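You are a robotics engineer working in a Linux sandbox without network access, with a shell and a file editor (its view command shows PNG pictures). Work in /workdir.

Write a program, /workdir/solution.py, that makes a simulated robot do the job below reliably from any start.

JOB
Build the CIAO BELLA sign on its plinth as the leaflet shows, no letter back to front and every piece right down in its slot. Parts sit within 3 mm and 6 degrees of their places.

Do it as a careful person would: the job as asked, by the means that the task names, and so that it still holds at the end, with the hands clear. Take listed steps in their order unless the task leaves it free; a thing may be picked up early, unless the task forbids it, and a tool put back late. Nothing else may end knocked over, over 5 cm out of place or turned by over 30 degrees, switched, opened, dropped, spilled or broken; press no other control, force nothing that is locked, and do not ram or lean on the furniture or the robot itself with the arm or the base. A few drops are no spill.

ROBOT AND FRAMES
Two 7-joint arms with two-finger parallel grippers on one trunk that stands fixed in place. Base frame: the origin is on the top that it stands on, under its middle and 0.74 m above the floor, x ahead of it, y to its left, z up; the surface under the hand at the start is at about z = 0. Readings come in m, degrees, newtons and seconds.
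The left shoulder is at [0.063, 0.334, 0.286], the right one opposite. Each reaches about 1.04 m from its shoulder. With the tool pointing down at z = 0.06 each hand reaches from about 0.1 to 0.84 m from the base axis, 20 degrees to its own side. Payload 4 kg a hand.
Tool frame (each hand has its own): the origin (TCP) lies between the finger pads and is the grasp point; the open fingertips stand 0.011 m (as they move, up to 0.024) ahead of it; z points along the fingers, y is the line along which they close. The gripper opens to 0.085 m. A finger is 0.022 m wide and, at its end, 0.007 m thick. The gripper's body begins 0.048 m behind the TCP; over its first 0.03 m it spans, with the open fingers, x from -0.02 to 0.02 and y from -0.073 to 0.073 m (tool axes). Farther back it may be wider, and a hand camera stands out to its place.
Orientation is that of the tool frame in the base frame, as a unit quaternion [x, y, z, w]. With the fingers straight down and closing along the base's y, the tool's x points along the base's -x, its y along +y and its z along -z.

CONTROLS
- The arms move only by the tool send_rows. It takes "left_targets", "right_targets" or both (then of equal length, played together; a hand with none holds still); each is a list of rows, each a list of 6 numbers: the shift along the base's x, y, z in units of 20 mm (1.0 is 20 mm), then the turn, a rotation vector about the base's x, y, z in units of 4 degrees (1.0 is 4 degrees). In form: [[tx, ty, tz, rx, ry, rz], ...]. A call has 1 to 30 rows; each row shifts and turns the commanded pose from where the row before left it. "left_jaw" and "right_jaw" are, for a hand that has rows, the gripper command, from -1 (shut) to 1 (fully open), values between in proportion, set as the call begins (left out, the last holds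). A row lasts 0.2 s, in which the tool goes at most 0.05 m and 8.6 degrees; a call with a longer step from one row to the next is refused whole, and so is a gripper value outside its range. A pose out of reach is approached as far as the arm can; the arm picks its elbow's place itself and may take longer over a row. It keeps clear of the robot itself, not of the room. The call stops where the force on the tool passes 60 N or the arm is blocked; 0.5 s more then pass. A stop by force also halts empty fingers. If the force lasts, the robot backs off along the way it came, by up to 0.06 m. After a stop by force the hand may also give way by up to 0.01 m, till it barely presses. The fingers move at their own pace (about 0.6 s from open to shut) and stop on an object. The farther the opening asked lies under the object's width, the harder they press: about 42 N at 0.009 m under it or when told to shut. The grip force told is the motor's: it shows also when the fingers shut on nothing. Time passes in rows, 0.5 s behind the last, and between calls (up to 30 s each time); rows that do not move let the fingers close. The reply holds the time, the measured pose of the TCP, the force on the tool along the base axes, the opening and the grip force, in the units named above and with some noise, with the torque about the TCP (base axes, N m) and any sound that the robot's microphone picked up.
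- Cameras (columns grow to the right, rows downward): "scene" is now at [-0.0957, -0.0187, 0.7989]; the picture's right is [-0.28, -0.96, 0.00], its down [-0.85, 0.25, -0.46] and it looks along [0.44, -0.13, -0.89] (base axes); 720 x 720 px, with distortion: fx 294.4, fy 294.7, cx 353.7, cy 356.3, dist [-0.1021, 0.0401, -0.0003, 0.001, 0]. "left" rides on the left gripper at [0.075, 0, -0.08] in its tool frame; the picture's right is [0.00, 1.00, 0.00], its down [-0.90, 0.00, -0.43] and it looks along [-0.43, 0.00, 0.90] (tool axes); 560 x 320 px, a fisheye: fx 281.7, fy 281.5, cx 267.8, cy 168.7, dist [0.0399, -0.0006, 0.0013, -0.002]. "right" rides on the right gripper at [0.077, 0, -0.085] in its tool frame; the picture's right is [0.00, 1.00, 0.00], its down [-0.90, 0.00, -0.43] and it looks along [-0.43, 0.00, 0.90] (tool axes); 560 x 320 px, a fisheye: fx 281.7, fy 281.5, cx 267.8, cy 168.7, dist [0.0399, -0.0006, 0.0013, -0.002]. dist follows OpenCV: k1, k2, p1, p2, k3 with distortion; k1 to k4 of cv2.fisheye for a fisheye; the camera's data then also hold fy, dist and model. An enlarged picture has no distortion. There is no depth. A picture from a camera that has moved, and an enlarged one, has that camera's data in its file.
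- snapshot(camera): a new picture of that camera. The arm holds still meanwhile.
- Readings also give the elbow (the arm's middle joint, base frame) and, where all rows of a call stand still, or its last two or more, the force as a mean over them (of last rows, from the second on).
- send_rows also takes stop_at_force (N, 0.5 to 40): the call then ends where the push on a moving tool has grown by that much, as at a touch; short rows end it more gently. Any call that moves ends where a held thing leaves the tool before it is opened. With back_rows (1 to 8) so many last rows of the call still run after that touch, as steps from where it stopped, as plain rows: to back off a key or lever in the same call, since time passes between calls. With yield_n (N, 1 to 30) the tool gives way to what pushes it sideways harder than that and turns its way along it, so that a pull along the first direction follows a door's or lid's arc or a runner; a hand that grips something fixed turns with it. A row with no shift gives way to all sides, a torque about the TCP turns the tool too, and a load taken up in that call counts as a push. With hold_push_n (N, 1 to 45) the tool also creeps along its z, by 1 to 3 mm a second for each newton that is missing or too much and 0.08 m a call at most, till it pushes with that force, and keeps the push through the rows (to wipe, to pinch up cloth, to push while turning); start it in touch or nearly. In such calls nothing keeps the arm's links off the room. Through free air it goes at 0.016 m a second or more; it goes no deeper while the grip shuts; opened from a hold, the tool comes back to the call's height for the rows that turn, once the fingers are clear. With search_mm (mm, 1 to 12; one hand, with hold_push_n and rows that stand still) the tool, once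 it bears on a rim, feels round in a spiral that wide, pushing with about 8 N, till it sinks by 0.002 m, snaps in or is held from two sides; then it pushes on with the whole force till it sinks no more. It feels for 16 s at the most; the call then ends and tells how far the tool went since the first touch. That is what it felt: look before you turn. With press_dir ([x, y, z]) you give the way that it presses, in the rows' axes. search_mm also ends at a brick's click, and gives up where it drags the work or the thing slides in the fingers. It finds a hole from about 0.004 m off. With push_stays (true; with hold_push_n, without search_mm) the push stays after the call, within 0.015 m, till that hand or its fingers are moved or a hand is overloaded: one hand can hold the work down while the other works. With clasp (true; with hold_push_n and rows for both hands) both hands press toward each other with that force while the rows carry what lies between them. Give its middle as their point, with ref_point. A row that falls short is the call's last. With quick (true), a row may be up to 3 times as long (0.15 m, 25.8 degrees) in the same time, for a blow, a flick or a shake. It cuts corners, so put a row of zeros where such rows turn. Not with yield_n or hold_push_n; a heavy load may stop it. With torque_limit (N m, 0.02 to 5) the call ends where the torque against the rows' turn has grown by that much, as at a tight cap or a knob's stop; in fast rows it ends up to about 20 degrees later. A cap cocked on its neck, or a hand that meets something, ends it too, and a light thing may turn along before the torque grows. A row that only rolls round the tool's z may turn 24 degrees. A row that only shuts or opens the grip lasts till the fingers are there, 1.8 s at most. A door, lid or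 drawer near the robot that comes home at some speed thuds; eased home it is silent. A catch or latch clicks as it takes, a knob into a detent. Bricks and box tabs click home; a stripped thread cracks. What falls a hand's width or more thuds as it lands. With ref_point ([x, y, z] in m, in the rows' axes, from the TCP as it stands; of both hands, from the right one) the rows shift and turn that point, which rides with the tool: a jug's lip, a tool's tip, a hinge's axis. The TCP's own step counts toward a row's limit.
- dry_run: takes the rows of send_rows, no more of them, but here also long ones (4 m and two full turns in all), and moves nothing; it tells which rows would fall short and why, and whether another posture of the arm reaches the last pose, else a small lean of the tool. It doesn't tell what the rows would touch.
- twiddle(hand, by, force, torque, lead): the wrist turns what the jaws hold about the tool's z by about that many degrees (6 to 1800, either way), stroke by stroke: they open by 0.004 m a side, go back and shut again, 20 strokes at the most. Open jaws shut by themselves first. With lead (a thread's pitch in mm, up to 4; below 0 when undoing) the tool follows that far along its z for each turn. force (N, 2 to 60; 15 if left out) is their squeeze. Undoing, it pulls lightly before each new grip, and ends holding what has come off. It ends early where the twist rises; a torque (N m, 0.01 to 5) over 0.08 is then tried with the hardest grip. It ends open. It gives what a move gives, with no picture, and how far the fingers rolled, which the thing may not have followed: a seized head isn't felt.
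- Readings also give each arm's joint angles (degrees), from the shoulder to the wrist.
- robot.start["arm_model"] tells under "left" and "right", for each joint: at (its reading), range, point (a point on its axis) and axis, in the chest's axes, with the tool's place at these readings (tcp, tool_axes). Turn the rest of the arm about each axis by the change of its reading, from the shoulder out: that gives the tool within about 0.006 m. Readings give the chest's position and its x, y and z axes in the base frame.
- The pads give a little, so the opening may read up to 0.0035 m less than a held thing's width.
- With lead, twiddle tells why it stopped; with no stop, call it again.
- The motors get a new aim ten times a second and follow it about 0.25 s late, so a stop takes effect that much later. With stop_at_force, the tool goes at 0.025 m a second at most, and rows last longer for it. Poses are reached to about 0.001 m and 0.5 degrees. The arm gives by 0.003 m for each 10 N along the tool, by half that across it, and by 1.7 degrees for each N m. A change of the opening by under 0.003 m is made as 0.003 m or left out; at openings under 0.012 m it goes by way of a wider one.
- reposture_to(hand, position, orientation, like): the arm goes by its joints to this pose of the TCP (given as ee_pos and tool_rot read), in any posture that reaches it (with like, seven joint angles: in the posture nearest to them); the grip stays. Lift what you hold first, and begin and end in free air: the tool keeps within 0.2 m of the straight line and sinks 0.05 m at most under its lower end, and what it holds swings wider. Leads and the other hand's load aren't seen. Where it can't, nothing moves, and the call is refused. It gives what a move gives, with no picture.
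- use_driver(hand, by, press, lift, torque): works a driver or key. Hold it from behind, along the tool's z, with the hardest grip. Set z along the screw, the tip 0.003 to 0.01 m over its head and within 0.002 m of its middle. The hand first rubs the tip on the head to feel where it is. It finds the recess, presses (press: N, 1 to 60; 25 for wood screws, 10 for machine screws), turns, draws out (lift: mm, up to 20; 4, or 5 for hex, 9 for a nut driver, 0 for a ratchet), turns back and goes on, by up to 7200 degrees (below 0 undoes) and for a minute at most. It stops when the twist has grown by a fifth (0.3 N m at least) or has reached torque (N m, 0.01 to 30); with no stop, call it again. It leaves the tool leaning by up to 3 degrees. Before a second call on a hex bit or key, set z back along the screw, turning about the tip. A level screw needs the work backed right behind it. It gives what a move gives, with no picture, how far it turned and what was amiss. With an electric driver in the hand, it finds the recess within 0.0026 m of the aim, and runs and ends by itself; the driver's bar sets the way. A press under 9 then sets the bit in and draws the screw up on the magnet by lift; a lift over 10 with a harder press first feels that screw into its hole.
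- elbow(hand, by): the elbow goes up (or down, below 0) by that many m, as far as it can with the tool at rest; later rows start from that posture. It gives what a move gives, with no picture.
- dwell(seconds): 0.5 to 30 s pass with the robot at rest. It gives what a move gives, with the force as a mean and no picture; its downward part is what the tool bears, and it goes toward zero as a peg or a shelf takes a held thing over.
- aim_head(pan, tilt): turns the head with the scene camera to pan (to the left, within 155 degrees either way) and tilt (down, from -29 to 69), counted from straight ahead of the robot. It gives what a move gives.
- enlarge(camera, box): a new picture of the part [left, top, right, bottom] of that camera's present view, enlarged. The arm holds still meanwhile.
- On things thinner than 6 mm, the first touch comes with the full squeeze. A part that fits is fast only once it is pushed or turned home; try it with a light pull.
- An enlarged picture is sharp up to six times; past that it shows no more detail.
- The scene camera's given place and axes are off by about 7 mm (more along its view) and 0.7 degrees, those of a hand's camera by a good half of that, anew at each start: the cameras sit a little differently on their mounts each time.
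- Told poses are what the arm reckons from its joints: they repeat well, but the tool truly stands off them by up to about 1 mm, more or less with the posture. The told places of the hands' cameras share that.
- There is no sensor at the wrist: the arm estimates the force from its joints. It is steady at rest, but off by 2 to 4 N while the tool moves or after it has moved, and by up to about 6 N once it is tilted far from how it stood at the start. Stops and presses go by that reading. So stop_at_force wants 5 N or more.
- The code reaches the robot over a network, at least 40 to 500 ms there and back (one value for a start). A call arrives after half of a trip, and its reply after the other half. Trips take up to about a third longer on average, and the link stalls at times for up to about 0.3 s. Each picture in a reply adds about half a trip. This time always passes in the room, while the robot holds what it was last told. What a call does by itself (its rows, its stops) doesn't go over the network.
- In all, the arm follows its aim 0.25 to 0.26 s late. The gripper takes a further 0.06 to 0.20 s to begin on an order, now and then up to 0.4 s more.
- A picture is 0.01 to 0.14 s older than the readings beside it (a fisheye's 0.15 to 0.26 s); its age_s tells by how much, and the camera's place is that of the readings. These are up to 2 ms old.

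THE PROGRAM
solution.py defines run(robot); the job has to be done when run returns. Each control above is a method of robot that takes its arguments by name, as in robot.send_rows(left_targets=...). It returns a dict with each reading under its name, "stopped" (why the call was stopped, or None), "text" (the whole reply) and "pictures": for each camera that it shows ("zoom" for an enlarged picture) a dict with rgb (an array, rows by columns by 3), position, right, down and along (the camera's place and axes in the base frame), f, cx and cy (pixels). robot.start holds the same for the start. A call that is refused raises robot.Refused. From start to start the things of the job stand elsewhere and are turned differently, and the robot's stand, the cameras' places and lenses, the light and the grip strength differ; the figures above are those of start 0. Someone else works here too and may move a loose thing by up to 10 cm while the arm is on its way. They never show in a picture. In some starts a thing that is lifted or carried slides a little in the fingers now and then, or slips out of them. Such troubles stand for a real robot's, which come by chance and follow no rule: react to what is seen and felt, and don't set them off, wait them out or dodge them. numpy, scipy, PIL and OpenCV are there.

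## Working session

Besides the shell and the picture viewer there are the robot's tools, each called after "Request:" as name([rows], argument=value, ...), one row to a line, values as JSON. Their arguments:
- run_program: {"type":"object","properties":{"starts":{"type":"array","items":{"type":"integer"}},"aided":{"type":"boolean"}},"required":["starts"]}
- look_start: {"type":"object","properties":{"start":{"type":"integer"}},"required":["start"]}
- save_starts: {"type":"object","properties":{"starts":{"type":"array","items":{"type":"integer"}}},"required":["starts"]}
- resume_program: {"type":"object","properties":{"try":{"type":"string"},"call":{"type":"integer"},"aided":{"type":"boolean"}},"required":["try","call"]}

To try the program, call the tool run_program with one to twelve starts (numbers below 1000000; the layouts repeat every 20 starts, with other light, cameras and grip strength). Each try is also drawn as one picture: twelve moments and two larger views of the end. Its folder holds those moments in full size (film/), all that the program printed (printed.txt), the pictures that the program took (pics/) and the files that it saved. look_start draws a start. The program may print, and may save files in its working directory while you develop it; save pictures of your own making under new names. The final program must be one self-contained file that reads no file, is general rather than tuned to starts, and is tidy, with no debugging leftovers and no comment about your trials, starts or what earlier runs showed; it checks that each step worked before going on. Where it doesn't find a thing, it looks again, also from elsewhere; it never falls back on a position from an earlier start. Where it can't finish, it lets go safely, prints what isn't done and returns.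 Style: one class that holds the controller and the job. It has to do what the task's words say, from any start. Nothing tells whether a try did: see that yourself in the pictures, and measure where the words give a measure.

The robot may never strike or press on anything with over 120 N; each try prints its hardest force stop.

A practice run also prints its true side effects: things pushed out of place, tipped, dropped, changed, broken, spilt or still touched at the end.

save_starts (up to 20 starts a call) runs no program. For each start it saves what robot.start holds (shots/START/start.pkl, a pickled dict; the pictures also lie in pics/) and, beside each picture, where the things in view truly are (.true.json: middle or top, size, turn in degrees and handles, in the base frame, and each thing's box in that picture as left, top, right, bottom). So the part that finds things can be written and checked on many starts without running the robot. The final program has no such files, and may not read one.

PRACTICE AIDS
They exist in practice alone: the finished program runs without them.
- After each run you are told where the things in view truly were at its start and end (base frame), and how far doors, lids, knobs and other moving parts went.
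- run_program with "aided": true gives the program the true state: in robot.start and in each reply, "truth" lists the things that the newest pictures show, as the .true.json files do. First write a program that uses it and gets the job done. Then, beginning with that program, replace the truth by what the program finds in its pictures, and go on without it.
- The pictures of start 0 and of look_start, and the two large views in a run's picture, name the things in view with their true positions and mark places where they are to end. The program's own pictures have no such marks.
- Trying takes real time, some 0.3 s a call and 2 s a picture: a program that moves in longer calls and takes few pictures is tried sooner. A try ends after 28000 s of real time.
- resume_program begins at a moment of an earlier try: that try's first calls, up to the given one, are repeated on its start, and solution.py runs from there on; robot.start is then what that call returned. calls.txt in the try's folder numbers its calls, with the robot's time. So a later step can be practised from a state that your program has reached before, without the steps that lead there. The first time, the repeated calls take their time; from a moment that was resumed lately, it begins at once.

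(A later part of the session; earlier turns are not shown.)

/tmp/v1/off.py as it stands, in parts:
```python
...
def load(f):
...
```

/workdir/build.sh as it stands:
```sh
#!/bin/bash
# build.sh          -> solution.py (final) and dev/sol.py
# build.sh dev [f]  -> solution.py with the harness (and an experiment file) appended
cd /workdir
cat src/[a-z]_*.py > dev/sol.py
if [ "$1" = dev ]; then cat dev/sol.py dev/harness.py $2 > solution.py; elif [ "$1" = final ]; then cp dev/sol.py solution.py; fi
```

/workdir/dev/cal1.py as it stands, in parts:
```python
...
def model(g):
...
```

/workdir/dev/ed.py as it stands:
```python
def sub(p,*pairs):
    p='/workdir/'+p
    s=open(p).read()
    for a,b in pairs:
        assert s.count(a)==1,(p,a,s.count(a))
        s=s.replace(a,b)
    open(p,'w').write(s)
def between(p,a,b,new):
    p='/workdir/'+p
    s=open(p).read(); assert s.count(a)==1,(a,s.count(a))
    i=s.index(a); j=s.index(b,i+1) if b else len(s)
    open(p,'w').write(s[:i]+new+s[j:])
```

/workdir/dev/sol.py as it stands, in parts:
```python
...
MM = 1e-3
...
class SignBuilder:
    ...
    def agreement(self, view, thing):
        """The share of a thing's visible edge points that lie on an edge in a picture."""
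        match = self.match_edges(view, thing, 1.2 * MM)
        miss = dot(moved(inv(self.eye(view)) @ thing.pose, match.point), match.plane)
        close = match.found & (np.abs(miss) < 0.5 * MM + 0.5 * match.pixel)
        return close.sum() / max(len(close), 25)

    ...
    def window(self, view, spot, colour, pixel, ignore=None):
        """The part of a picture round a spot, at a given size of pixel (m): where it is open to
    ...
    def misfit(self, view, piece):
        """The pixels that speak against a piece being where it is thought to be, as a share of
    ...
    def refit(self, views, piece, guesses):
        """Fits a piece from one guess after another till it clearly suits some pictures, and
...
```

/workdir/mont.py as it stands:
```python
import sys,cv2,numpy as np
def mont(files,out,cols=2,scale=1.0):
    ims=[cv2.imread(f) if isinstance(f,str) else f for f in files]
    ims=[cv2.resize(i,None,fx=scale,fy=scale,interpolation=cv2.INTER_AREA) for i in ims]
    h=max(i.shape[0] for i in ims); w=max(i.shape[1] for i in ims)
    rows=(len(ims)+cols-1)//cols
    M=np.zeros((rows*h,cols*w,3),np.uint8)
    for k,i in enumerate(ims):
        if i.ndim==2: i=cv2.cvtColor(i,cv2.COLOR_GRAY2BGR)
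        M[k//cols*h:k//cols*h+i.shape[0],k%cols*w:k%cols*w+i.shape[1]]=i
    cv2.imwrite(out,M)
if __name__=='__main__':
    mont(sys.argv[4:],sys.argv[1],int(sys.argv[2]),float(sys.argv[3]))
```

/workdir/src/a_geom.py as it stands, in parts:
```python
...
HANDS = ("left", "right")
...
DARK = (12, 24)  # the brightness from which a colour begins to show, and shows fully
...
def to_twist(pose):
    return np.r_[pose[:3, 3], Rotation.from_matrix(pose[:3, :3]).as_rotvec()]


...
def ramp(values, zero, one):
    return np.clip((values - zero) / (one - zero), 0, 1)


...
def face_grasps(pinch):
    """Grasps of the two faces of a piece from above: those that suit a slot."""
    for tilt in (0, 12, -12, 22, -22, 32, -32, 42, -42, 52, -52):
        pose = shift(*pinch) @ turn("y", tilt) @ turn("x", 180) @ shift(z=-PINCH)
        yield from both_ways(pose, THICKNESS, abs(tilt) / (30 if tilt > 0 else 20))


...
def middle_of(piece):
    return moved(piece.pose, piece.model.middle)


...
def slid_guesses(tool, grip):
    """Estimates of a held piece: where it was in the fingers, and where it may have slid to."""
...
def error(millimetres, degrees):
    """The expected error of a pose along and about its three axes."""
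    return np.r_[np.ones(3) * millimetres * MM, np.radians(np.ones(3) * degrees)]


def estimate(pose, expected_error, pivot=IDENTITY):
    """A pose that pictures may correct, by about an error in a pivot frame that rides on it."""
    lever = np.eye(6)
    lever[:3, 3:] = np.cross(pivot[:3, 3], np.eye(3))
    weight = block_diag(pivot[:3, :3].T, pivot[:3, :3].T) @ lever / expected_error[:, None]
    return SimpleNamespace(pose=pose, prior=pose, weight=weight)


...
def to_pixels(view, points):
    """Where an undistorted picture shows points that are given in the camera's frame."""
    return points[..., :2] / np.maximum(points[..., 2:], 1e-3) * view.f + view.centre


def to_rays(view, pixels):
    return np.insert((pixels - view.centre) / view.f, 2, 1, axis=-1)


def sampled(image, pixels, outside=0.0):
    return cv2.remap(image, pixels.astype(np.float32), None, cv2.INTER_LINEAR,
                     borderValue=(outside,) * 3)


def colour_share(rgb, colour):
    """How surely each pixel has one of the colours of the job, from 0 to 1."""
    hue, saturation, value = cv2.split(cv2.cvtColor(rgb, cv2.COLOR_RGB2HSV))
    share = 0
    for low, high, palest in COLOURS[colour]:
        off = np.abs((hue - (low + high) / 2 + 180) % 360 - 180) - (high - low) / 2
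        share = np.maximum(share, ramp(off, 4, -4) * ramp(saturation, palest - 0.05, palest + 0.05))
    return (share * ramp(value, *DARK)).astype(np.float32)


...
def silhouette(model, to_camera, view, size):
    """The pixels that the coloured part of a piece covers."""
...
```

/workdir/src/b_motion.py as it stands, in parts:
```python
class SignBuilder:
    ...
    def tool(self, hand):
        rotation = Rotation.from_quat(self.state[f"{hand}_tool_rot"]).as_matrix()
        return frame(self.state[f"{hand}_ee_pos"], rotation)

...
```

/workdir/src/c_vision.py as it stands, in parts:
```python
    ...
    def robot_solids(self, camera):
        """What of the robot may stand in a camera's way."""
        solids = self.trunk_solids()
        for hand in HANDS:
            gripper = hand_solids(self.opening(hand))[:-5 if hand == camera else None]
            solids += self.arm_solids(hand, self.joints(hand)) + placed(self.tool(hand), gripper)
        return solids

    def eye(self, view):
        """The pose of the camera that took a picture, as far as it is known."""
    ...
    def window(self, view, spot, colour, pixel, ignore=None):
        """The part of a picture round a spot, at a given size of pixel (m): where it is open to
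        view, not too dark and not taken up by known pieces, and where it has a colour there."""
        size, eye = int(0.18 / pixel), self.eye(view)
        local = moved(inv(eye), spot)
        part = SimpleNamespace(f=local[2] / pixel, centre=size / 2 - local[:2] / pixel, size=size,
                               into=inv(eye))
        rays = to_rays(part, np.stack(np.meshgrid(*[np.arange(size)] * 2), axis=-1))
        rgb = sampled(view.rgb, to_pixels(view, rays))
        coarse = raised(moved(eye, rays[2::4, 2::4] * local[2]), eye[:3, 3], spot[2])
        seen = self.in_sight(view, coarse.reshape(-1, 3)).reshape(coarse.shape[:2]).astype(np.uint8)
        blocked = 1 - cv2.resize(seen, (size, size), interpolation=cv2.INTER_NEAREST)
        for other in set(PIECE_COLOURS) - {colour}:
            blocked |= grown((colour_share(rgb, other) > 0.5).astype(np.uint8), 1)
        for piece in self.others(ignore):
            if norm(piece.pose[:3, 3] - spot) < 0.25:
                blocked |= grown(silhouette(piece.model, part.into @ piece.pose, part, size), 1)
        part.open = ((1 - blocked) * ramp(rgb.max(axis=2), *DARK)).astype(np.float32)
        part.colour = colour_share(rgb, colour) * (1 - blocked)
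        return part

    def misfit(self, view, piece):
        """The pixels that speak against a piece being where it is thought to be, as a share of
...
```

```bash
cd /workdir/dev && export OPENBLAS_NUM_THREADS=1; cat > t11.py <<'E'
# replays held sightings of run 010 through the new multi-start
from off import *
import glob
for d in sys.argv[1:]:
  for f in sorted(glob.glob(d+'/dbg/*held.pkl')):
    b,m=load(f); p=m.piece; tool=b.tool(m.hand); b.held=p
    if p.kind.split()[1] not in ('C','lemon'): continue
    d0=p.doubt; old=p.pose; t=time.time()
    b.refit(m.views,p,slid_guesses(tool,inv(p.model.face_grasps[0].pose) if 0 else p.grip))
    e=to_twist(inv(old)@p.pose)
    print(f[-12:],p.kind,m.views[0].call,'%.2f -> %.2f'%(d0,p.doubt),(e[:3]*1e3).round(1),np.degrees(e[3:]).round(1),[('%.2f %.2f'%b.misfit(v,p),round(b.agreement(v,p),2)) for v in m.views],'%.1fs'%(time.time()-t))
E
python3 t11.py ../runs/010_start9 ../runs/010_start2 2>&1 | sed 's/np.float64//g' | cut -c1-200
```

```text
098_held.pkl blue C 219 0.34 -> 0.11 [11.  -0.2 -0.2] [ -0.2 -11.2  -0.4] [('0.08 0.97', (0.82)), ('0.01 0.76', (0.94))] 1.1s
101_held.pkl blue C 222 0.32 -> 0.16 [10.5 -0.2  0.3] [ -0.2 -10.9  -0.3] [('0.08 0.96', (0.73)), ('0.01 0.81', (0.82))] 1.1s
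104_held.pkl blue C 227 0.34 -> 0.08 [11.3  0.2  0.4] [  0.4 -10.9  -0.3] [('0.06 0.96', (0.94)), ('0.01 0.80', (0.88))] 1.1s
107_held.pkl blue C 230 0.36 -> 0.09 [11.3  0.1  0.1] [  0.3 -10.9  -0.3] [('0.06 0.97', (0.91)), ('0.01 0.79', (0.88))] 1.0s
110_held.pkl blue C 233 0.34 -> 0.10 [12.   0.   0.3] [  0.2 -11.9  -0.2] [('0.06 0.96', (0.88)), ('0.01 0.77', (0.86))] 1.0s
113_held.pkl blue C 236 0.32 -> 0.10 [12.   0.   0.2] [  0.1 -11.7  -0.3] [('0.06 0.96', (0.88)), ('0.01 0.77', (0.89))] 1.0s
116_held.pkl blue C 244 0.29 -> 0.11 [11.8  0.1  0.3] [  0.2 -11.5  -0.1] [('0.05 0.96', (0.86)), ('0.01 0.75', (0.86))] 1.0s
119_held.pkl blue C 247 0.30 -> 0.09 [12.6  0.1 -0. ] [  0.2 -12.2  -0.2] [('0.05 0.96', (0.86)), ('0.01 0.75', (0.92))] 1.0s
122_held.pkl blue C 250 0.30 -> 0.09 [13.1  0.   0.6] [  0.3 -12.9  -0.2] [('0.06 0.96', (0.87)), ('0.01 0.75', (0.91))] 1.0s
125_held.pkl blue C 258 0.34 -> 0.12 [13.6 -0.1 -0.2] [  0.  -13.3  -0.1] [('0.05 0.95', (0.83)), ('0.01 0.73', (0.84))] 1.0s
234_held.pkl yellow lemon 537 0.27 -> 0.19 [ 0.   0.1 -0.3] [ 0.1 -0.  -0.1] [('0.11 0.63', (0.77)), ('0.06 0.50', (0.83))] 3.7s
237_held.pkl yellow lemon 540 0.34 -> 0.23 [ 0.1  0.  -0.2] [ 0.1 -0.3  0.1] [('0.16 0.73', (0.75)), ('0.08 0.48', (0.84))] 3.4s
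240_held.pkl yellow lemon 545 0.38 -> 0.31 [-0.   0.1 -0.1] [ 0.2 -0.   0. ] [('0.15 0.91', (0.66)), ('0.14 0.45', (0.69))] 3.7s
248_held.pkl yellow lemon 565 0.39 -> 0.31 [-0.1  0.2 -0. ] [0.2 0.1 0.2] [('0.21 0.40', (0.71)), ('0.15 0.54', (0.73))] 3.5s
251_held.pkl yellow lemon 568 0.24 -> 0.26 [-0.1 -0.  -0.2] [-0.1  0.1 -0.2] [('0.11 0.42', (0.75)), ('0.16 0.51', (0.75))] 3.5s
254_held.pkl yellow lemon 576 0.38 -> 0.44 [-0.2  0.1 -0. ] [ 0.   0.2 -0. ] [('0.17 0.57', (0.62)), ('0.34 0.51', (0.61))] 3.5s
098_held.pkl blue C 227 0.11 -> 0.09 [ 0.   0.1 -0.3] [0.3 0.  0.1] [('0.01 0.94', (0.82)), ('0.01 0.59', (0.87))] 0.4s
101_held.pkl blue C 230 0.12 -> 0.09 [-0.  -0.  -0.2] [0.1 0.1 0. ] [('0.01 0.94', (0.81)), ('0.01 0.57', (0.92))] 0.4s
104_held.pkl blue C 237 0.14 -> 0.09 [ 0.  -0.2  0.2] [-0.2 -0.  -0.2] [('0.01 0.92', (0.82)), ('0.01 0.56', (0.85))] 0.6s
184_held.pkl yellow lemon 435 0.22 -> 0.19 [-0.  -0.3 -0.3] [-0.5  0.3 -0.2] [('0.12 0.94', (0.88)), ('0.13 0.50', (0.84))] 3.5s
187_held.pkl yellow lemon 438 0.25 -> 0.23 [ 0.1  0.  -0.1] [-0.1  0.  -0. ] [('0.17 0.95', (0.91)), ('0.15 0.48', (0.78))] 3.9s
190_held.pkl yellow lemon 444 0.23 -> 0.27 [ 0.1  0.1 -0.2] [-0. -0.  0.] [('0.12 0.62', (0.89)), ('0.24 0.46', (0.7))] 3.0s
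274_held.pkl yellow lemon 686 0.50 -> 0.37 [ 0.  -0.  -0.2] [-0.1 -0.2  0.1] [('0.23 0.90', (0.63)), ('0.19 0.53', (0.79))] 3.1s
277_held.pkl yellow lemon 689 0.52 -> 0.41 [ 2.4 -0.2 -0.4] [-0.2 -4.2  0.1] [('0.24 0.84', (0.57)), ('0.21 0.52', (0.75))] 2.8s
280_held.pkl yellow lemon 692 0.55 -> 0.41 [ 0.3  0.  -0.2] [ 0.  -0.5 -0.2] [('0.25 0.86', (0.64)), ('0.21 0.53', (0.64))] 2.9s
283_held.pkl yellow lemon 695 0.55 -> 0.41 [ 0.4 -0.  -0.2] [-0.1 -0.6 -0.1] [('0.25 0.90', (0.64)), ('0.21 0.52', (0.66))] 2.8s
286_held.pkl yellow lemon 701 0.58 -> 0.51 [ 1.8 -0.2 -0.4] [-0.2 -2.2  0.3] [('0.29 0.84', (0.6)), ('0.36 0.52', (0.61))] 2.6s
```

```bash
cd /workdir/dev && export OPENBLAS_NUM_THREADS=1; cat > t12.py <<'E'
from off import *
ims=[]
for f in sys.argv[1:]:
    b,m=load(f); p=m.piece
    for v in m.views:
        b.refit([v],p,[estimate(p.pose,error(1,1))])
        part=b.window(v,middle_of(p),p.colour,0.25*MM,p)
        rays=to_rays(part,np.stack(np.meshgrid(*[np.arange(part.size)]*2),axis=-1))
        rgb=sampled(v.rgb,to_pixels(v,rays)); sh=silhouette(p.model,part.into@p.pose,part,part.size)
        im=(255*(rgb[...,::-1]/255)**.6).clip(0,255).astype(np.uint8).copy()
        cs,_=cv2.findContours(sh,cv2.RETR_LIST,cv2.CHAIN_APPROX_NONE); cv2.drawContours(im,cs,-1,(255,0,255),1)
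        k=np.dstack([sh*120,part.colour*255,(part.open-part.colour).clip(0,1)*sh*255]).astype(np.uint8)
        c=np.s_[200:520,200:520]; ims+= [im[c],k[c]]
mont(ims,'../pics/a.png',4,1)
E
python3 t12.py ../runs/010_start2/dbg/274_held.pkl ../runs/010_start9/dbg/248_held.pkl ../runs/010_start2/dbg/184_held.pkl
```

```text
(no output)
```

View /workdir/pics/a.png

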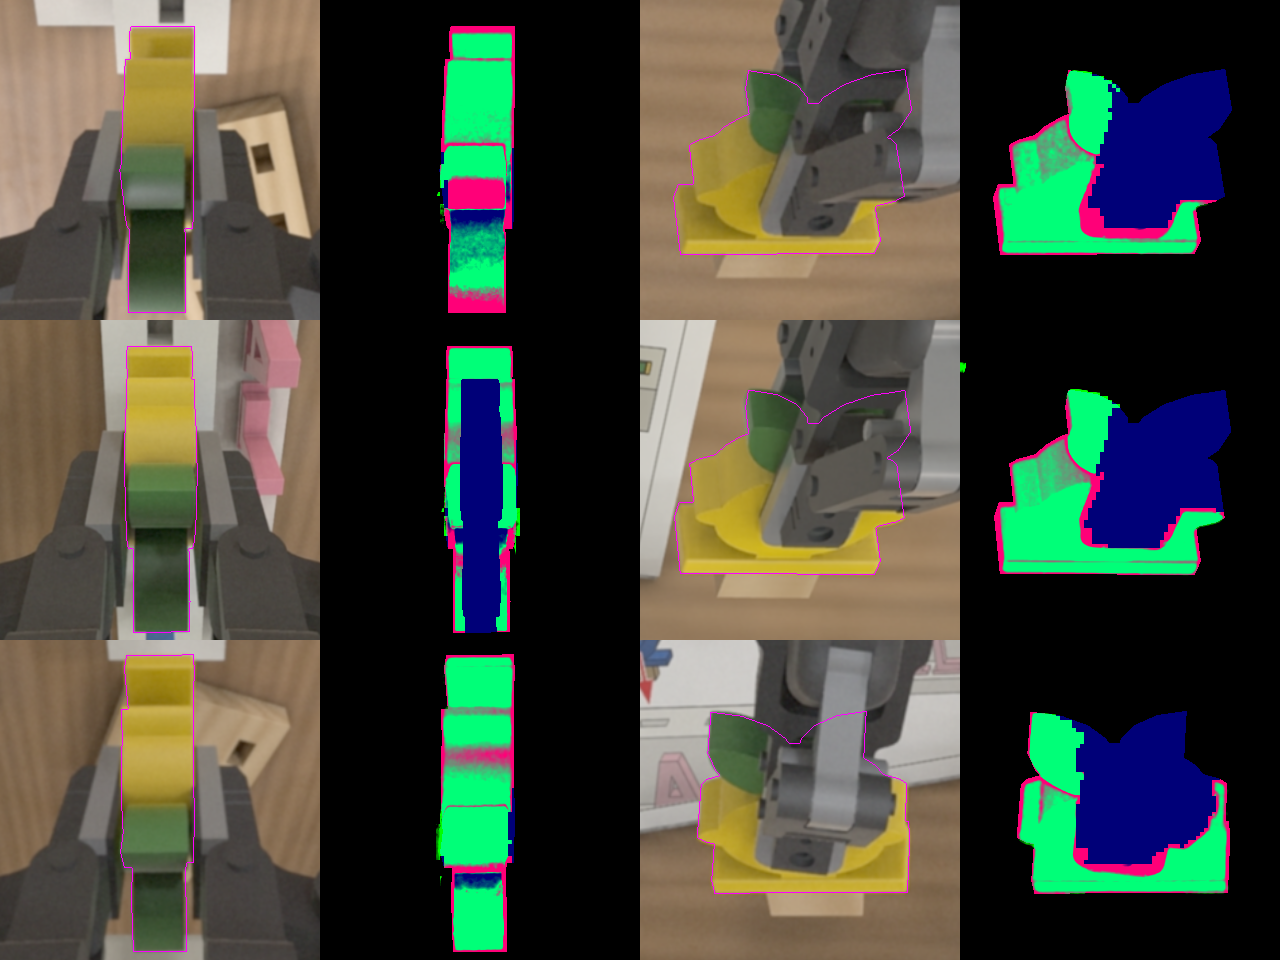

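```bash
cd /workdir/dev && export OPENBLAS_NUM_THREADS=1; python3 - <<'E'
from ed import *
sub('src/a_geom.py',('''def colour_share(rgb, colour):
    """How surely each pixel has one of the colours of the job, from 0 to 1."""
    hue, saturation, value = cv2.split(cv2.cvtColor(rgb, cv2.COLOR_RGB2HSV))
''','''def colour_share(rgb, colour, gloss=1.0):
    """How surely each pixel has one of the colours of the job, from 0 to 1. With a gloss, that
    many times paler will do."""
    hue, saturation, value = cv2.split(cv2.cvtColor(rgb, cv2.COLOR_RGB2HSV))
    saturation *= gloss
'''))
sub('src/c_vision.py',('''        part.open = ((1 - blocked) * ramp(rgb.max(axis=2), *DARK)).astype(np.float32)
        part.colour = colour_share(rgb, colour) * (1 - blocked)
''','''        part.colour = colour_share(rgb, colour) * (1 - blocked)
        otherwise = ramp(rgb.max(axis=2), *DARK) - colour_share(rgb, colour, gloss=1.35)
        part.open = (part.colour + otherwise * (1 - blocked)).astype(np.float32)
'''),
('''        """The part of a picture round a spot, at a given size of pixel (m): where it is open to
        view, not too dark and not taken up by known pieces, and where it has a colour there."""
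''','''        """The part of a picture round a spot, at a given size of pixel (m): where it plainly shows
        whether a piece of a colour is there, and where it shows one. Known pieces are left out."""
'''),
('''        return solids

    def eye(''','''        margin = 0.5 * MM if camera in HANDS else 2.5 * MM
        return [(pose, half, radius + margin) for pose, half, radius in solids]

    def eye('''))
s=open('t11.py').read().replace("    d0=p.doubt","    for v in m.views: v.solids=b.robot_solids(v.camera)\n    d0=p.doubt").replace("if p.kind.split()[1] not in ('C','lemon'): continue","if p.kind.split()[1] not in ('B','lemon'): continue")
open('t11.py','w').write(s)
E
../build.sh; python3 t11.py ../runs/010_start9 ../runs/010_start2 2>&1 | sed 's/np.float64//g' | cut -c1-200
```

```text
028_held.pkl pink B 65 0.08 -> 0.07 [-0.1 -0.1 -0.1] [-0.2  0.1 -0.1] [('0.00 0.91', (0.87)), ('0.00 0.48', (0.82))] 0.4s
031_held.pkl pink B 68 0.08 -> 0.07 [-0.1 -0.1 -0.3] [-0.2  0.2  0.1] [('0.00 0.90', (0.89)), ('0.00 0.46', (0.8))] 0.4s
034_held.pkl pink B 73 0.05 -> 0.07 [-0.1 -0.  -0.1] [ 0.   0.2 -0. ] [('0.00 0.91', (0.92)), ('0.00 0.39', (0.72))] 0.4s
234_held.pkl yellow lemon 537 0.27 -> 0.14 [-0.   0.1 -0.2] [ 0.1  0.  -0.1] [('0.04 0.57', (0.76)), ('0.02 0.45', (0.81))] 0.4s
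237_held.pkl yellow lemon 540 0.34 -> 0.17 [ 0.1  0.  -0.2] [ 0.1 -0.3  0.1] [('0.09 0.65', (0.75)), ('0.02 0.43', (0.84))] 0.4s
240_held.pkl yellow lemon 545 0.38 -> 0.22 [ 0.   0.1 -0.1] [ 0.2 -0.1  0. ] [('0.07 0.82', (0.67)), ('0.03 0.39', (0.68))] 2.8s
248_held.pkl yellow lemon 565 0.39 -> 0.20 [-0.1  0.1 -0.1] [0.1 0.2 0.1] [('0.10 0.34', (0.71)), ('0.03 0.45', (0.73))] 2.9s
251_held.pkl yellow lemon 568 0.24 -> 0.15 [-0.1 -0.1 -0.2] [-0.1  0.1 -0.2] [('0.02 0.36', (0.76)), ('0.04 0.42', (0.75))] 0.4s
254_held.pkl yellow lemon 576 0.38 -> 0.23 [-0.1  0.1 -0. ] [ 0.   0.1 -0. ] [('0.01 0.47', (0.66)), ('0.09 0.36', (0.61))] 2.6s
028_held.pkl pink B 66 0.13 -> 0.07 [-0.1 -0.1 -0.1] [-0.1  0.1 -0.1] [('0.00 0.87', (0.89)), ('0.00 0.45', (0.83))] 0.3s
031_held.pkl pink B 69 0.10 -> 0.05 [-0.1 -0.1 -0.2] [-0.1  0.2  0. ] [('0.00 0.86', (0.91)), ('0.00 0.40', (0.86))] 0.3s
034_held.pkl pink B 77 0.14 -> 0.07 [-0.2 -0.  -0.2] [-0.1  0.3  0.1] [('0.00 0.83', (0.89)), ('0.00 0.37', (0.79))] 0.3s
184_held.pkl yellow lemon 435 0.22 -> 0.09 [-0.  -0.3 -0.3] [-0.5  0.3 -0.2] [('0.02 0.80', (0.88)), ('0.02 0.41', (0.82))] 0.4s
187_held.pkl yellow lemon 438 0.25 -> 0.09 [ 0.1  0.  -0.1] [-0.1  0.  -0. ] [('0.03 0.80', (0.91)), ('0.02 0.39', (0.78))] 0.4s
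190_held.pkl yellow lemon 444 0.23 -> 0.11 [ 0.   0.  -0.2] [-0.1  0.1 -0. ] [('0.02 0.55', (0.91)), ('0.05 0.36', (0.71))] 0.4s
274_held.pkl yellow lemon 686 0.50 -> 0.24 [ 0.  -0.  -0.2] [-0.1 -0.1  0.1] [('0.11 0.75', (0.65)), ('0.05 0.43', (0.78))] 3.1s
277_held.pkl yellow lemon 689 0.52 -> 0.30 [ 2.3 -0.2 -0.5] [-0.2 -4.2  0.1] [('0.14 0.73', (0.55)), ('0.05 0.41', (0.74))] 3.0s
280_held.pkl yellow lemon 692 0.55 -> 0.30 [ 0.3  0.  -0.1] [-0.  -0.4 -0.2] [('0.15 0.73', (0.65)), ('0.07 0.43', (0.64))] 3.2s
283_held.pkl yellow lemon 695 0.55 -> 0.29 [ 0.4 -0.1 -0.2] [-0.1 -0.5 -0.1] [('0.15 0.76', (0.66)), ('0.06 0.41', (0.66))] 3.0s
286_held.pkl yellow lemon 701 0.58 -> 0.33 [ 0.6 -0.1 -0.3] [-0.1 -0.8  0.1] [('0.15 0.68', (0.57)), ('0.06 0.34', (0.58))] 3.3s
```

```bash
cd /workdir && ./build.sh dev && python3 -c "import solution"
```

```text
(no output)
```

Request:
run_program(starts=[1,12,6,3], aided=true)

```text
start 1: the program ran to its end; ended at 137 s after 56 calls; force stops 0; side effects: none; picture: runs/012_start1/film.png
truly, at the start (base frame, m): pink b letter middle [0.19, -0.354, 0.046], turned -101.0 degrees; pink e letter middle [0.201, 0.24, 0.046], turned 98.0 degrees; pink l letter middle [0.276, -0.301, 0.046], turned -101.0 degrees; pink l letter middle [0.266, 0.317, 0.046], turned 98.0 degrees; pink a letter middle [0.251, -0.434, 0.046], turned -101.0 degrees; wooden lemon middle [0.358, -0.447, 0.036], turned -147.0 degrees; blue c letter middle [0.275, 0.25, 0.046], turned 98.0 degrees; blue i letter middle [0.202, -0.287, 0.046], turned -101.0 degrees; blue a letter middle [0.183, 0.375, 0.046], turned -82.0 degrees; blue o letter middle [0.192, 0.307, 0.046], turned -82.0 degrees; wooden lemon middle [0.374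, 0.281, 0.036], turned -108.0 degrees; leaflet middle [0.513, 0.052, 0.133], turned -89.0 degrees; stepped sign plinth middle [0.258, -0.01, 0.046], turned -90.0 degrees; slotted letter holder middle [0.229, 0.312, 0.011], turned -82.0 degrees; slotted letter holder middle [0.226, -0.361, 0.011], turned -101.0 degrees
truly, at the end (base frame, m): pink b letter middle [0.19, -0.354, 0.046], turned -101.0 degrees; pink e letter middle [0.201, 0.24, 0.046], turned 98.0 degrees; pink l letter middle [0.276, -0.301, 0.046], turned -101.0 degrees; pink l letter middle [0.266, 0.317, 0.046], turned 98.0 degrees; pink a letter middle [0.251, -0.434, 0.046], turned -101.0 degrees; wooden lemon middle [0.358, -0.447, 0.036], turned -147.0 degrees; blue c letter middle [0.275, 0.25, 0.046], turned 98.0 degrees; blue i letter middle [0.202, -0.287, 0.046], turned -101.0 degrees; blue a letter middle [0.183, 0.375, 0.046], turned -82.0 degrees; blue o letter middle [0.192, 0.307, 0.046], turned -82.0 degrees; wooden lemon middle [0.374, 0.281, 0.036], turned -108.0 degrees; slotted letter holder middle [0.226, -0.361, 0.011], turned -101.0 degrees; stepped sign plinth middle [0.258, -0.01, 0.046], turned -90.0 degrees
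h80.0 l0.0) 0.58
[42 98s]   + scene pink L (275.1 -300.1 20.6 h-101.2 l0.3) d0.09 s1.00 
[43 98s]   + scene pink L (266.3 317.6 21.1 h99.0 l0.2) d0.11 s1.00 
[44 98s]   + scene pink A (250.6 -435.5 18.5 h78.8 l0.3) d0.03 s1.00 
[45 98s]   + scene pink E (201.5 240.7 20.3 h98.6 l0.1) d0.09 s1.00 
[46 98s]   + scene pink B (188.6 -353.3 20.4 h-100.8 l0.2) d0.06 s1.00 
[47 98s]   + scene blue C (275.6 250.5 20.3 h97.5 l0.3) d0.08 s0.98 
[48 98s]   + scene blue I (202.6 -287.8 17.3 h79.2 l0.2) d0.14 s0.98 
[49 98s]   + scene blue O (191.6 307.6 21.9 h97.6 l0.2) d0.08 s0.98 
[49 98s]   + scene blue A (183.4 376.1 20.0 h97.8 l0.3) d0.08 s0.93 
[50 98s]   + scene yellow lemon (373.7 280.8 15.9 h71.3 l0.1) d0.10 s0.93 
[51 98s]   rec upright scene 51 [ 0.362 -0.441  0.03 ] yellow lemon h34 l0 d0.22 | yellow lemon h44 l0 d0.42
[51 98s]   rec flat scene 51 [ 0.362 -0.441  0.03 ] yellow lemon h41 l90 d0.47 | yellow lemon h-122 l90 d0.62 | yellow lemon h-61 l90 d0.69
[51 98s]   rec leaning scene 51 [ 0.362 -0.441  0.03 ] yellow lemon h34 l0 d0.27 | yellow lemon h46 l97 d0.42 | yellow lemon h-54 l138 d0.64
[51 98s]   + scene yellow lemon (356.0 -445.6 17.1 h33.7 l0.1) d0.22 s0.87 
[52 98s] survey (422.0 52.0 0.0 h-90.0 l0.0) 0.77 (226.0 312.0 0.0 h96.0 l0.0) 0.64 (222.0 -356.0 0.0 h80.0 l0.0) 0.59
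[55 137s] APPROACH True pink B (188.6 -353.3 20.4 h-100.8 l0.2) d0.06 s1.00 right lean 52 w16 cost 5.8 (420.0 -350.0 16.0 h-60.0 l0.0) [-58.  35.  21. 139. -31.  64.   8.]
[56 137s]   loose pink B (188.6 -353.3 20.4 h-100.8 l0.2) d0.06 s1.00 moved [ 0.  0. -0.]
^^^^^^^^^^^^^^^^^^^^^^^^^^
  File "solution.py", line 1813, in attempt
    step(*arguments)
    ~~~~^^^^^^^^^^^^
  File "solution.py", line 1793, in move_piece
    self.take(plan)
    ~~~~~~~~~^^^^^^
  File "solution.py", line 1641, in take
    self.sight_loose(hand, piece)
    ~~~~~~~~~~~~~~~~^^^^^^^^^^^^^
  File "solution.py", line 1888, in <lambda>
    setattr(SignBuilder, name, lambda self, *a, **k: f(self, _ft.partial(old, self, *a, **k), *a, **k))
                                                     ~^^^^^^^^^^^^^^^^^^^^^^^^^^^^^^^^^^^^^^^^^^^^^^^^
  File "solution.py", line 1952, in _
    try: go()
         ~~^^
  File "solution.py", line 1591, in sight_loose
    spreads = [error((6, 6, 2), (0.5, 0.5, 6))] * is_level(piece.pose) + [error(6, 8)]
              ~~~~~~~~~~~~~~~~~~~~~~~~~~~~~~~~~~^~~~~~~~~~~~~~~~~~~~~~
TypeError: can't multiply sequence by non-int of type 'numpy.bool'

[56 137s] real 226 s, cpu 46 s

start 12: the program ran to its end; ended at 133 s after 58 calls; force stops 0; side effects: none; picture: runs/012_start12/film.png
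truly, at the start (base frame, m): pink b letter middle [0.193, -0.295, 0.046], turned -78.0 degrees; pink e letter middle [0.323, 0.311, 0.046], turned 93.0 degrees; pink l letter middle [0.252, -0.213, 0.046], turned -78.0 degrees; pink l letter middle [0.394, 0.383, 0.046], turned 93.0 degrees; pink a letter middle [0.281, -0.346, 0.046], turned -78.0 degrees; wooden lemon middle [0.248, -0.449, 0.009], turned -162.0 degrees; blue c letter middle [0.398, 0.315, 0.046], turned 93.0 degrees; blue i letter middle [0.179, -0.229, 0.046], turned -78.0 degrees; blue a letter middle [0.315, 0.446, 0.046], turned -87.0 degrees; blue o letter middle [0.319, 0.379, 0.046], turned -87.0 degrees; wooden lemon middle [0.211, 0.391, 0.036], turned 98.0 degrees; leaflet middle [0.579, 0.136, 0.133], turned -97.0 degrees; slotted letter holder middle [0.357, 0.381, 0.011], turned -87.0 degrees; stepped sign plinth middle [0.308, 0.04, 0.046], turned -90.0 degrees
truly, at the end (base frame, m): pink b letter middle [0.193, -0.295, 0.046], turned -78.0 degrees; pink e letter middle [0.323, 0.311, 0.046], turned 93.0 degrees; pink l letter middle [0.252, -0.213, 0.046], turned -78.0 degrees; pink l letter middle [0.394, 0.383, 0.046], turned 93.0 degrees; pink a letter middle [0.281, -0.346, 0.046], turned -78.0 degrees; wooden lemon middle [0.248, -0.449, 0.009], turned -162.0 degrees; blue c letter middle [0.398, 0.315, 0.046], turned 93.0 degrees; blue i letter middle [0.179, -0.229, 0.046], turned -78.0 degrees; blue a letter middle [0.315, 0.446, 0.046], turned -87.0 degrees; blue o letter middle [0.319, 0.379, 0.046], turned -87.0 degrees; wooden lemon middle [0.211, 0.391, 0.036], turned 98.0 degrees; slotted letter holder middle [0.23, -0.287, 0.011], turned -78.0 degrees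; stepped sign plinth middle [0.308, 0.04, 0.046], turned -90.0 degrees; slotted letter holder middle [0.357, 0.381, 0.011], turned -87.0 degrees
2.0 l0.0) 0.61
[45 98s]   + scene pink L (395.4 383.5 19.3 h94.8 l0.4) d0.10 s1.00 
[45 98s]   + scene pink E (324.7 310.9 19.9 h94.4 l0.2) d0.07 s1.00 
[46 98s]   + scene pink A (281.9 -347.1 20.1 h102.0 l0.2) d0.05 s1.00 
[47 98s]   + scene pink L (252.7 -213.6 20.3 h-78.6 l0.2) d0.13 s1.00 
[48 98s]   + scene pink B (193.7 -295.9 20.8 h-77.8 l0.2) d0.07 s1.00 
[49 98s]   + scene blue C (398.9 315.0 20.4 h93.6 l0.2) d0.13 s0.98 
[49 98s]   + scene blue O (319.4 378.2 21.3 h93.6 l0.2) d0.07 s0.99 
[50 98s]   + scene blue A (316.8 447.8 18.4 h93.7 l0.3) d0.09 s0.99 
[51 98s]   + scene blue I (180.3 -230.3 18.2 h102.2 l0.0) d0.07 s0.98 
[52 98s]   rec upright scene 52 [ 0.263 -0.462  0.03 ] yellow lemon h-0 l0 d0.63 | yellow lemon h44 l0 d0.68
[52 98s]   rec flat scene 52 [ 0.263 -0.462  0.03 ] yellow lemon h18 l92 d0.29 | yellow lemon h-148 l91 d0.66 | yellow lemon h119 l90 d0.70
[52 98s]   rec leaning scene 52 [ 0.263 -0.462  0.03 ] yellow lemon h18 l93 d0.37 | yellow lemon h39 l19 d0.54 | yellow lemon h-162 l114 d0.60
[52 98s]   + scene yellow lemon (241.3 -429.3 9.5 h17.8 l91.9) d0.29 s0.97 
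[53 98s]   + scene yellow lemon (210.8 390.5 15.9 h98.2 l0.1) d0.06 s0.98 
[54 98s] survey (490.0 148.0 0.0 h-98.0 l0.0) 0.78 (226.0 -288.0 0.0 h104.0 l0.0) 0.78 (350.0 380.0 0.0 h92.0 l0.0) 0.61
[57 132s] APPROACH True pink B (193.7 -295.9 20.8 h-77.8 l0.2) d0.07 s1.00 right lean 52 w16 cost 5.8 (380.0 -270.0 16.0 h-90.0 l0.0) [-41.  35.  10. 138. -30.  62.   1.]
[58 132s]   loose pink B (193.7 -295.9 20.8 h-77.8 l0.2) d0.07 s1.00 moved [-0.  0.  0.]
^^^^^^^^^^^^^^^^^^^^^^^^^^
  File "solution.py", line 1813, in attempt
    step(*arguments)
    ~~~~^^^^^^^^^^^^
  File "solution.py", line 1793, in move_piece
    self.take(plan)
    ~~~~~~~~~^^^^^^
  File "solution.py", line 1641, in take
    self.sight_loose(hand, piece)
    ~~~~~~~~~~~~~~~~^^^^^^^^^^^^^
  File "solution.py", line 1888, in <lambda>
    setattr(SignBuilder, name, lambda self, *a, **k: f(self, _ft.partial(old, self, *a, **k), *a, **k))
                                                     ~^^^^^^^^^^^^^^^^^^^^^^^^^^^^^^^^^^^^^^^^^^^^^^^^
  File "solution.py", line 1952, in _
    try: go()
         ~~^^
  File "solution.py", line 1591, in sight_loose
    spreads = [error((6, 6, 2), (0.5, 0.5, 6))] * is_level(piece.pose) + [error(6, 8)]
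              ~~~~~~~~~~~~~~~~~~~~~~~~~~~~~~~~~~^~~~~~~~~~~~~~~~~~~~~~
TypeError: can't multiply sequence by non-int of type 'numpy.bool'

[58 132s] real 225 s, cpu 46 s

start 6: the program ran to its end; ended at 102 s after 56 calls; force stops 0; side effects: none; picture: runs/012_start6/film.png
truly, at the start (base frame, m): pink b letter middle [0.26, -0.571, 0.046], turned -74.0 degrees; pink e letter middle [0.275, 0.091, 0.046], turned 75.0 degrees; pink l letter middle [0.314, -0.485, 0.046], turned -74.0 degrees; pink l letter middle [0.365, 0.137, 0.046], turned 75.0 degrees; pink a letter middle [0.351, -0.616, 0.046], turned -74.0 degrees; wooden lemon middle [0.082, -0.421, 0.036], turned -169.0 degrees; blue c letter middle [0.347, 0.071, 0.046], turned 75.0 degrees; blue i letter middle [0.242, -0.505, 0.046], turned -74.0 degrees; blue a letter middle [0.311, 0.222, 0.046], turned -105.0 degrees; blue o letter middle [0.293, 0.156, 0.046], turned -105.0 degrees; wooden lemon middle [0.068, 0.175, 0.036], turned -20.0 degrees; leaflet middle [0.571, -0.157, 0.133], turned -85.0 degrees; slotted letter holder middle [0.296, -0.561, 0.011], turned -74.0 degrees; slotted letter holder middle [0.329, 0.147, 0.011], turned -105.0 degrees; stepped sign plinth middle [0.258, -0.21, 0.046], turned -90.0 degrees
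truly, at the end (base frame, m): pink b letter middle [0.26, -0.571, 0.046], turned -74.0 degrees; pink e letter middle [0.275, 0.091, 0.046], turned 75.0 degrees; pink l letter middle [0.314, -0.485, 0.046], turned -74.0 degrees; pink l letter middle [0.365, 0.137, 0.046], turned 75.0 degrees; pink a letter middle [0.351, -0.616, 0.046], turned -74.0 degrees; blue c letter middle [0.347, 0.071, 0.046], turned 75.0 degrees; blue i letter middle [0.242, -0.505, 0.046], turned -74.0 degrees; blue a letter middle [0.311, 0.222, 0.046], turned -105.0 degrees; blue o letter middle [0.293, 0.156, 0.046], turned -105.0 degrees; wooden lemon middle [0.068, 0.175, 0.036], turned -20.0 degrees; slotted letter holder middle [0.296, -0.561, 0.011], turned -74.0 degrees; stepped sign plinth middle [0.258, -0.21, 0.046], turned -90.0 degrees
 18.  -8.  75. 100.   8.  82.  56.] -> [-65.   0.   0.  98.   0.  82.  65.]
[38 76s] calibrated (258.2 -209.4 0.1 h-89.9 l0.0) left [ 4.2  0.9 10.3 -1.  -1.1  3.7] right [-1.3 -4.   4.4  2.7  0.6  1.6] scene [-3.2  1.7 10.9  1.5  1.7 -6.9]
[38 76s]     s 0.99 l 1.00 l 0.99 l 0.97 r 0.90 r 0.98 r 0.89 s 0.99
[39 76s] survey (482.0 -164.0 0.0 h-84.0 l0.0) 0.84 (326.0 148.0 0.0 h76.0 l0.0) 0.69 (298.0 -560.0 0.0 h104.0 l0.0) 0.64
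[40 76s]   + scene pink L (364.9 136.6 20.4 h75.5 l0.3) d0.07 s1.00 
[41 76s]   + scene pink A (353.4 -617.7 19.2 h105.6 l0.2) d0.05 s1.00 
[42 76s]   + scene pink L (316.3 -485.7 19.3 h-74.3 l0.3) d0.13 s1.00 
[43 76s]   + scene pink E (275.8 90.8 19.6 h75.4 l0.1) d0.10 s1.00 
[44 76s]   + scene pink B (261.6 -570.7 21.2 h-74.4 l0.1) d0.10 s0.92 
[45 76s]   + scene blue C (348.1 71.3 19.5 h75.0 l0.2) d0.07 s0.99 
[46 76s]   + scene blue A (311.7 222.7 18.3 h75.0 l0.3) d0.07 s0.98 
[46 76s]   + scene blue O (292.5 156.3 21.1 h75.0 l0.1) d0.09 s0.98 
[47 76s]   + scene blue I (243.1 -504.5 22.0 h106.6 l0.1) d0.14 s0.78 
[48 76s]   + scene yellow lemon (67.6 174.5 16.6 h159.9 l0.0) d0.16 s0.82 
[51 76s]   + right yellow lemon (83.1 -420.5 17.4 h11.0 l0.1) d0.17 s0.86 
[52 76s] survey (482.0 -164.0 0.0 h-84.0 l0.0) 0.84 (326.0 148.0 0.0 h76.0 l0.0) 0.69 (298.0 -560.0 0.0 h104.0 l0.0) 0.64
[55 102s] APPROACH True pink B (261.6 -570.7 21.2 h-74.4 l0.1) d0.10 s0.92 right lean 0 w16 cost 1.9 ('low', 0) [-35.  15.  18. 126.  -7.  39. -17.]
[56 102s]   loose pink B (261.6 -570.7 21.2 h-74.4 l0.1) d0.10 s0.92 moved [ 0. -0. -0.]
^^^^^^^^^^^^^^^^^^^^^^^^^^
  File "solution.py", line 1813, in attempt
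    step(*arguments)
    ~~~~^^^^^^^^^^^^
  File "solution.py", line 1793, in move_piece
    self.take(plan)
    ~~~~~~~~~^^^^^^
  File "solution.py", line 1641, in take
    self.sight_loose(hand, piece)
    ~~~~~~~~~~~~~~~~^^^^^^^^^^^^^
  File "solution.py", line 1888, in <lambda>
    setattr(SignBuilder, name, lambda self, *a, **k: f(self, _ft.partial(old, self, *a, **k), *a, **k))
                                                     ~^^^^^^^^^^^^^^^^^^^^^^^^^^^^^^^^^^^^^^^^^^^^^^^^
  File "solution.py", line 1952, in _
    try: go()
         ~~^^
  File "solution.py", line 1591, in sight_loose
    spreads = [error((6, 6, 2), (0.5, 0.5, 6))] * is_level(piece.pose) + [error(6, 8)]
              ~~~~~~~~~~~~~~~~~~~~~~~~~~~~~~~~~~^~~~~~~~~~~~~~~~~~~~~~
TypeError: can't multiply sequence by non-int of type 'numpy.bool'

[56 102s] real 194 s, cpu 38 s

start 3: the program ran to its end; ended at 119 s after 54 calls; force stops 0; side effects: none; picture: runs/012_start3/film.png
truly, at the start (base frame, m): pink b letter middle [0.373, -0.526, 0.046], turned -77.0 degrees; pink e letter middle [0.251, 0.092, 0.046], turned 91.0 degrees; pink l letter middle [0.432, -0.443, 0.046], turned -77.0 degrees; pink l letter middle [0.326, 0.161, 0.046], turned 91.0 degrees; pink a letter middle [0.462, -0.576, 0.046], turned -77.0 degrees; wooden lemon middle [0.414, -0.181, 0.036], turned -138.0 degrees; blue c letter middle [0.326, 0.093, 0.046], turned 91.0 degrees; blue i letter middle [0.358, -0.46, 0.046], turned -77.0 degrees; blue a letter middle [0.25, 0.228, 0.046], turned -89.0 degrees; blue o letter middle [0.251, 0.16, 0.046], turned -89.0 degrees; wooden lemon middle [0.159, 0.264, 0.036], turned 106.0 degrees; slotted letter holder middle [0.41, -0.518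, 0.011], turned -77.0 degrees; leaflet middle [0.617, -0.092, 0.133], turned -95.0 degrees; stepped sign plinth middle [0.308, -0.16, 0.046], turned -90.0 degrees; slotted letter holder middle [0.288, 0.161, 0.011], turned -89.0 degrees
truly, at the end (base frame, m): pink b letter middle [0.373, -0.526, 0.046], turned -77.0 degrees; pink e letter middle [0.251, 0.092, 0.046], turned 91.0 degrees; pink l letter middle [0.432, -0.443, 0.046], turned -77.0 degrees; pink l letter middle [0.326, 0.161, 0.046], turned 91.0 degrees; pink a letter middle [0.462, -0.576, 0.046], turned -77.0 degrees; wooden lemon middle [0.414, -0.181, 0.036], turned -138.0 degrees; blue c letter middle [0.326, 0.093, 0.046], turned 91.0 degrees; blue i letter middle [0.358, -0.46, 0.046], turned -77.0 degrees; blue a letter middle [0.25, 0.228, 0.046], turned -89.0 degrees; blue o letter middle [0.251, 0.16, 0.046], turned -89.0 degrees; wooden lemon middle [0.159, 0.264, 0.036], turned 106.0 degrees; slotted letter holder middle [0.41, -0.518, 0.011], turned -77.0 degrees; stepped sign plinth middle [0.308, -0.16, 0.046], turned -90.0 degrees
(433.6 -444.0 18.6 h-77.3 l0.3) d0.11 s1.00 
[42 82s]   + scene pink B (374.5 -526.7 20.0 h-77.2 l0.2) d0.05 s1.00 
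[43 82s]   + scene pink L (324.4 160.9 21.1 h91.6 l0.3) d0.13 s1.00 
[43 82s]   + scene pink E (250.5 92.1 22.0 h90.6 l0.1) d0.12 s1.00 
[44 82s]   + scene blue I (360.8 -461.6 17.5 h102.9 l0.1) d0.05 s0.99 
[45 82s]   + scene blue C (326.6 93.5 19.4 h91.2 l0.3) d0.08 s0.99 
[46 82s]   + scene blue A (250.0 229.2 18.7 h90.8 l0.2) d0.07 s0.98 
[46 82s]   + scene blue O (249.7 160.3 21.2 h90.6 l0.1) d0.09 s0.99 
[47 82s]   rec upright scene 47 [ 0.445 -0.181  0.03 ] yellow lemon h43 l0 d0.23 | yellow lemon h7 l0 d0.56 | yellow lemon h86 l0 d0.70
[47 82s]   rec flat scene 47 [ 0.445 -0.181  0.03 ] yellow lemon h-127 l90 d0.68 | yellow lemon h55 l90 d0.69 | yellow lemon h104 l90 d0.75
[47 82s]   rec leaning scene 47 [ 0.445 -0.181  0.03 ] yellow lemon h43 l1 d0.30 | yellow lemon h-118 l109 d0.47 | yellow lemon h-43 l84 d0.59
[47 82s]   + scene yellow lemon (411.9 -180.2 17.1 h43.1 l0.1) d0.23 s0.69 
[48 82s]   + scene yellow lemon (158.1 263.4 15.7 h105.8 l0.0) d0.08 s0.94 
[49 82s] survey (526.0 -84.0 0.0 h-94.0 l0.0) 0.73 (406.0 -516.0 0.0 h104.0 l0.0) 0.74 (282.0 160.0 0.0 h92.0 l0.0) 0.69
[52 119s] reposture right True [ -6.  23.  33. 117. -18.  44. -27.] -> [-31.  21.   0. 116.   0.  42. -46.]
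[53 119s] APPROACH True pink B (374.5 -526.7 20.0 h-77.2 l0.2) d0.05 s1.00 right lean 0 w16 cost 1.6 ('low', 0) [-31.  21.   1. 116.  -1.  43. -45.]
[54 119s]   loose pink B (374.5 -526.7 20.0 h-77.2 l0.2) d0.05 s1.00 moved [ 0. -0.  0.]
^^^^^^^^^^^^^^^^^^^^^^^^^^
  File "solution.py", line 1813, in attempt
    step(*arguments)
    ~~~~^^^^^^^^^^^^
  File "solution.py", line 1793, in move_piece
    self.take(plan)
    ~~~~~~~~~^^^^^^
  File "solution.py", line 1641, in take
    self.sight_loose(hand, piece)
    ~~~~~~~~~~~~~~~~^^^^^^^^^^^^^
  File "solution.py", line 1888, in <lambda>
    setattr(SignBuilder, name, lambda self, *a, **k: f(self, _ft.partial(old, self, *a, **k), *a, **k))
                                                     ~^^^^^^^^^^^^^^^^^^^^^^^^^^^^^^^^^^^^^^^^^^^^^^^^
  File "solution.py", line 1952, in _
    try: go()
         ~~^^
  File "solution.py", line 1591, in sight_loose
    spreads = [error((6, 6, 2), (0.5, 0.5, 6))] * is_level(piece.pose) + [error(6, 8)]
              ~~~~~~~~~~~~~~~~~~~~~~~~~~~~~~~~~~^~~~~~~~~~~~~~~~~~~~~~
TypeError: can't multiply sequence by non-int of type 'numpy.bool'

[54 119s] real 210 s, cpu 47 s
```

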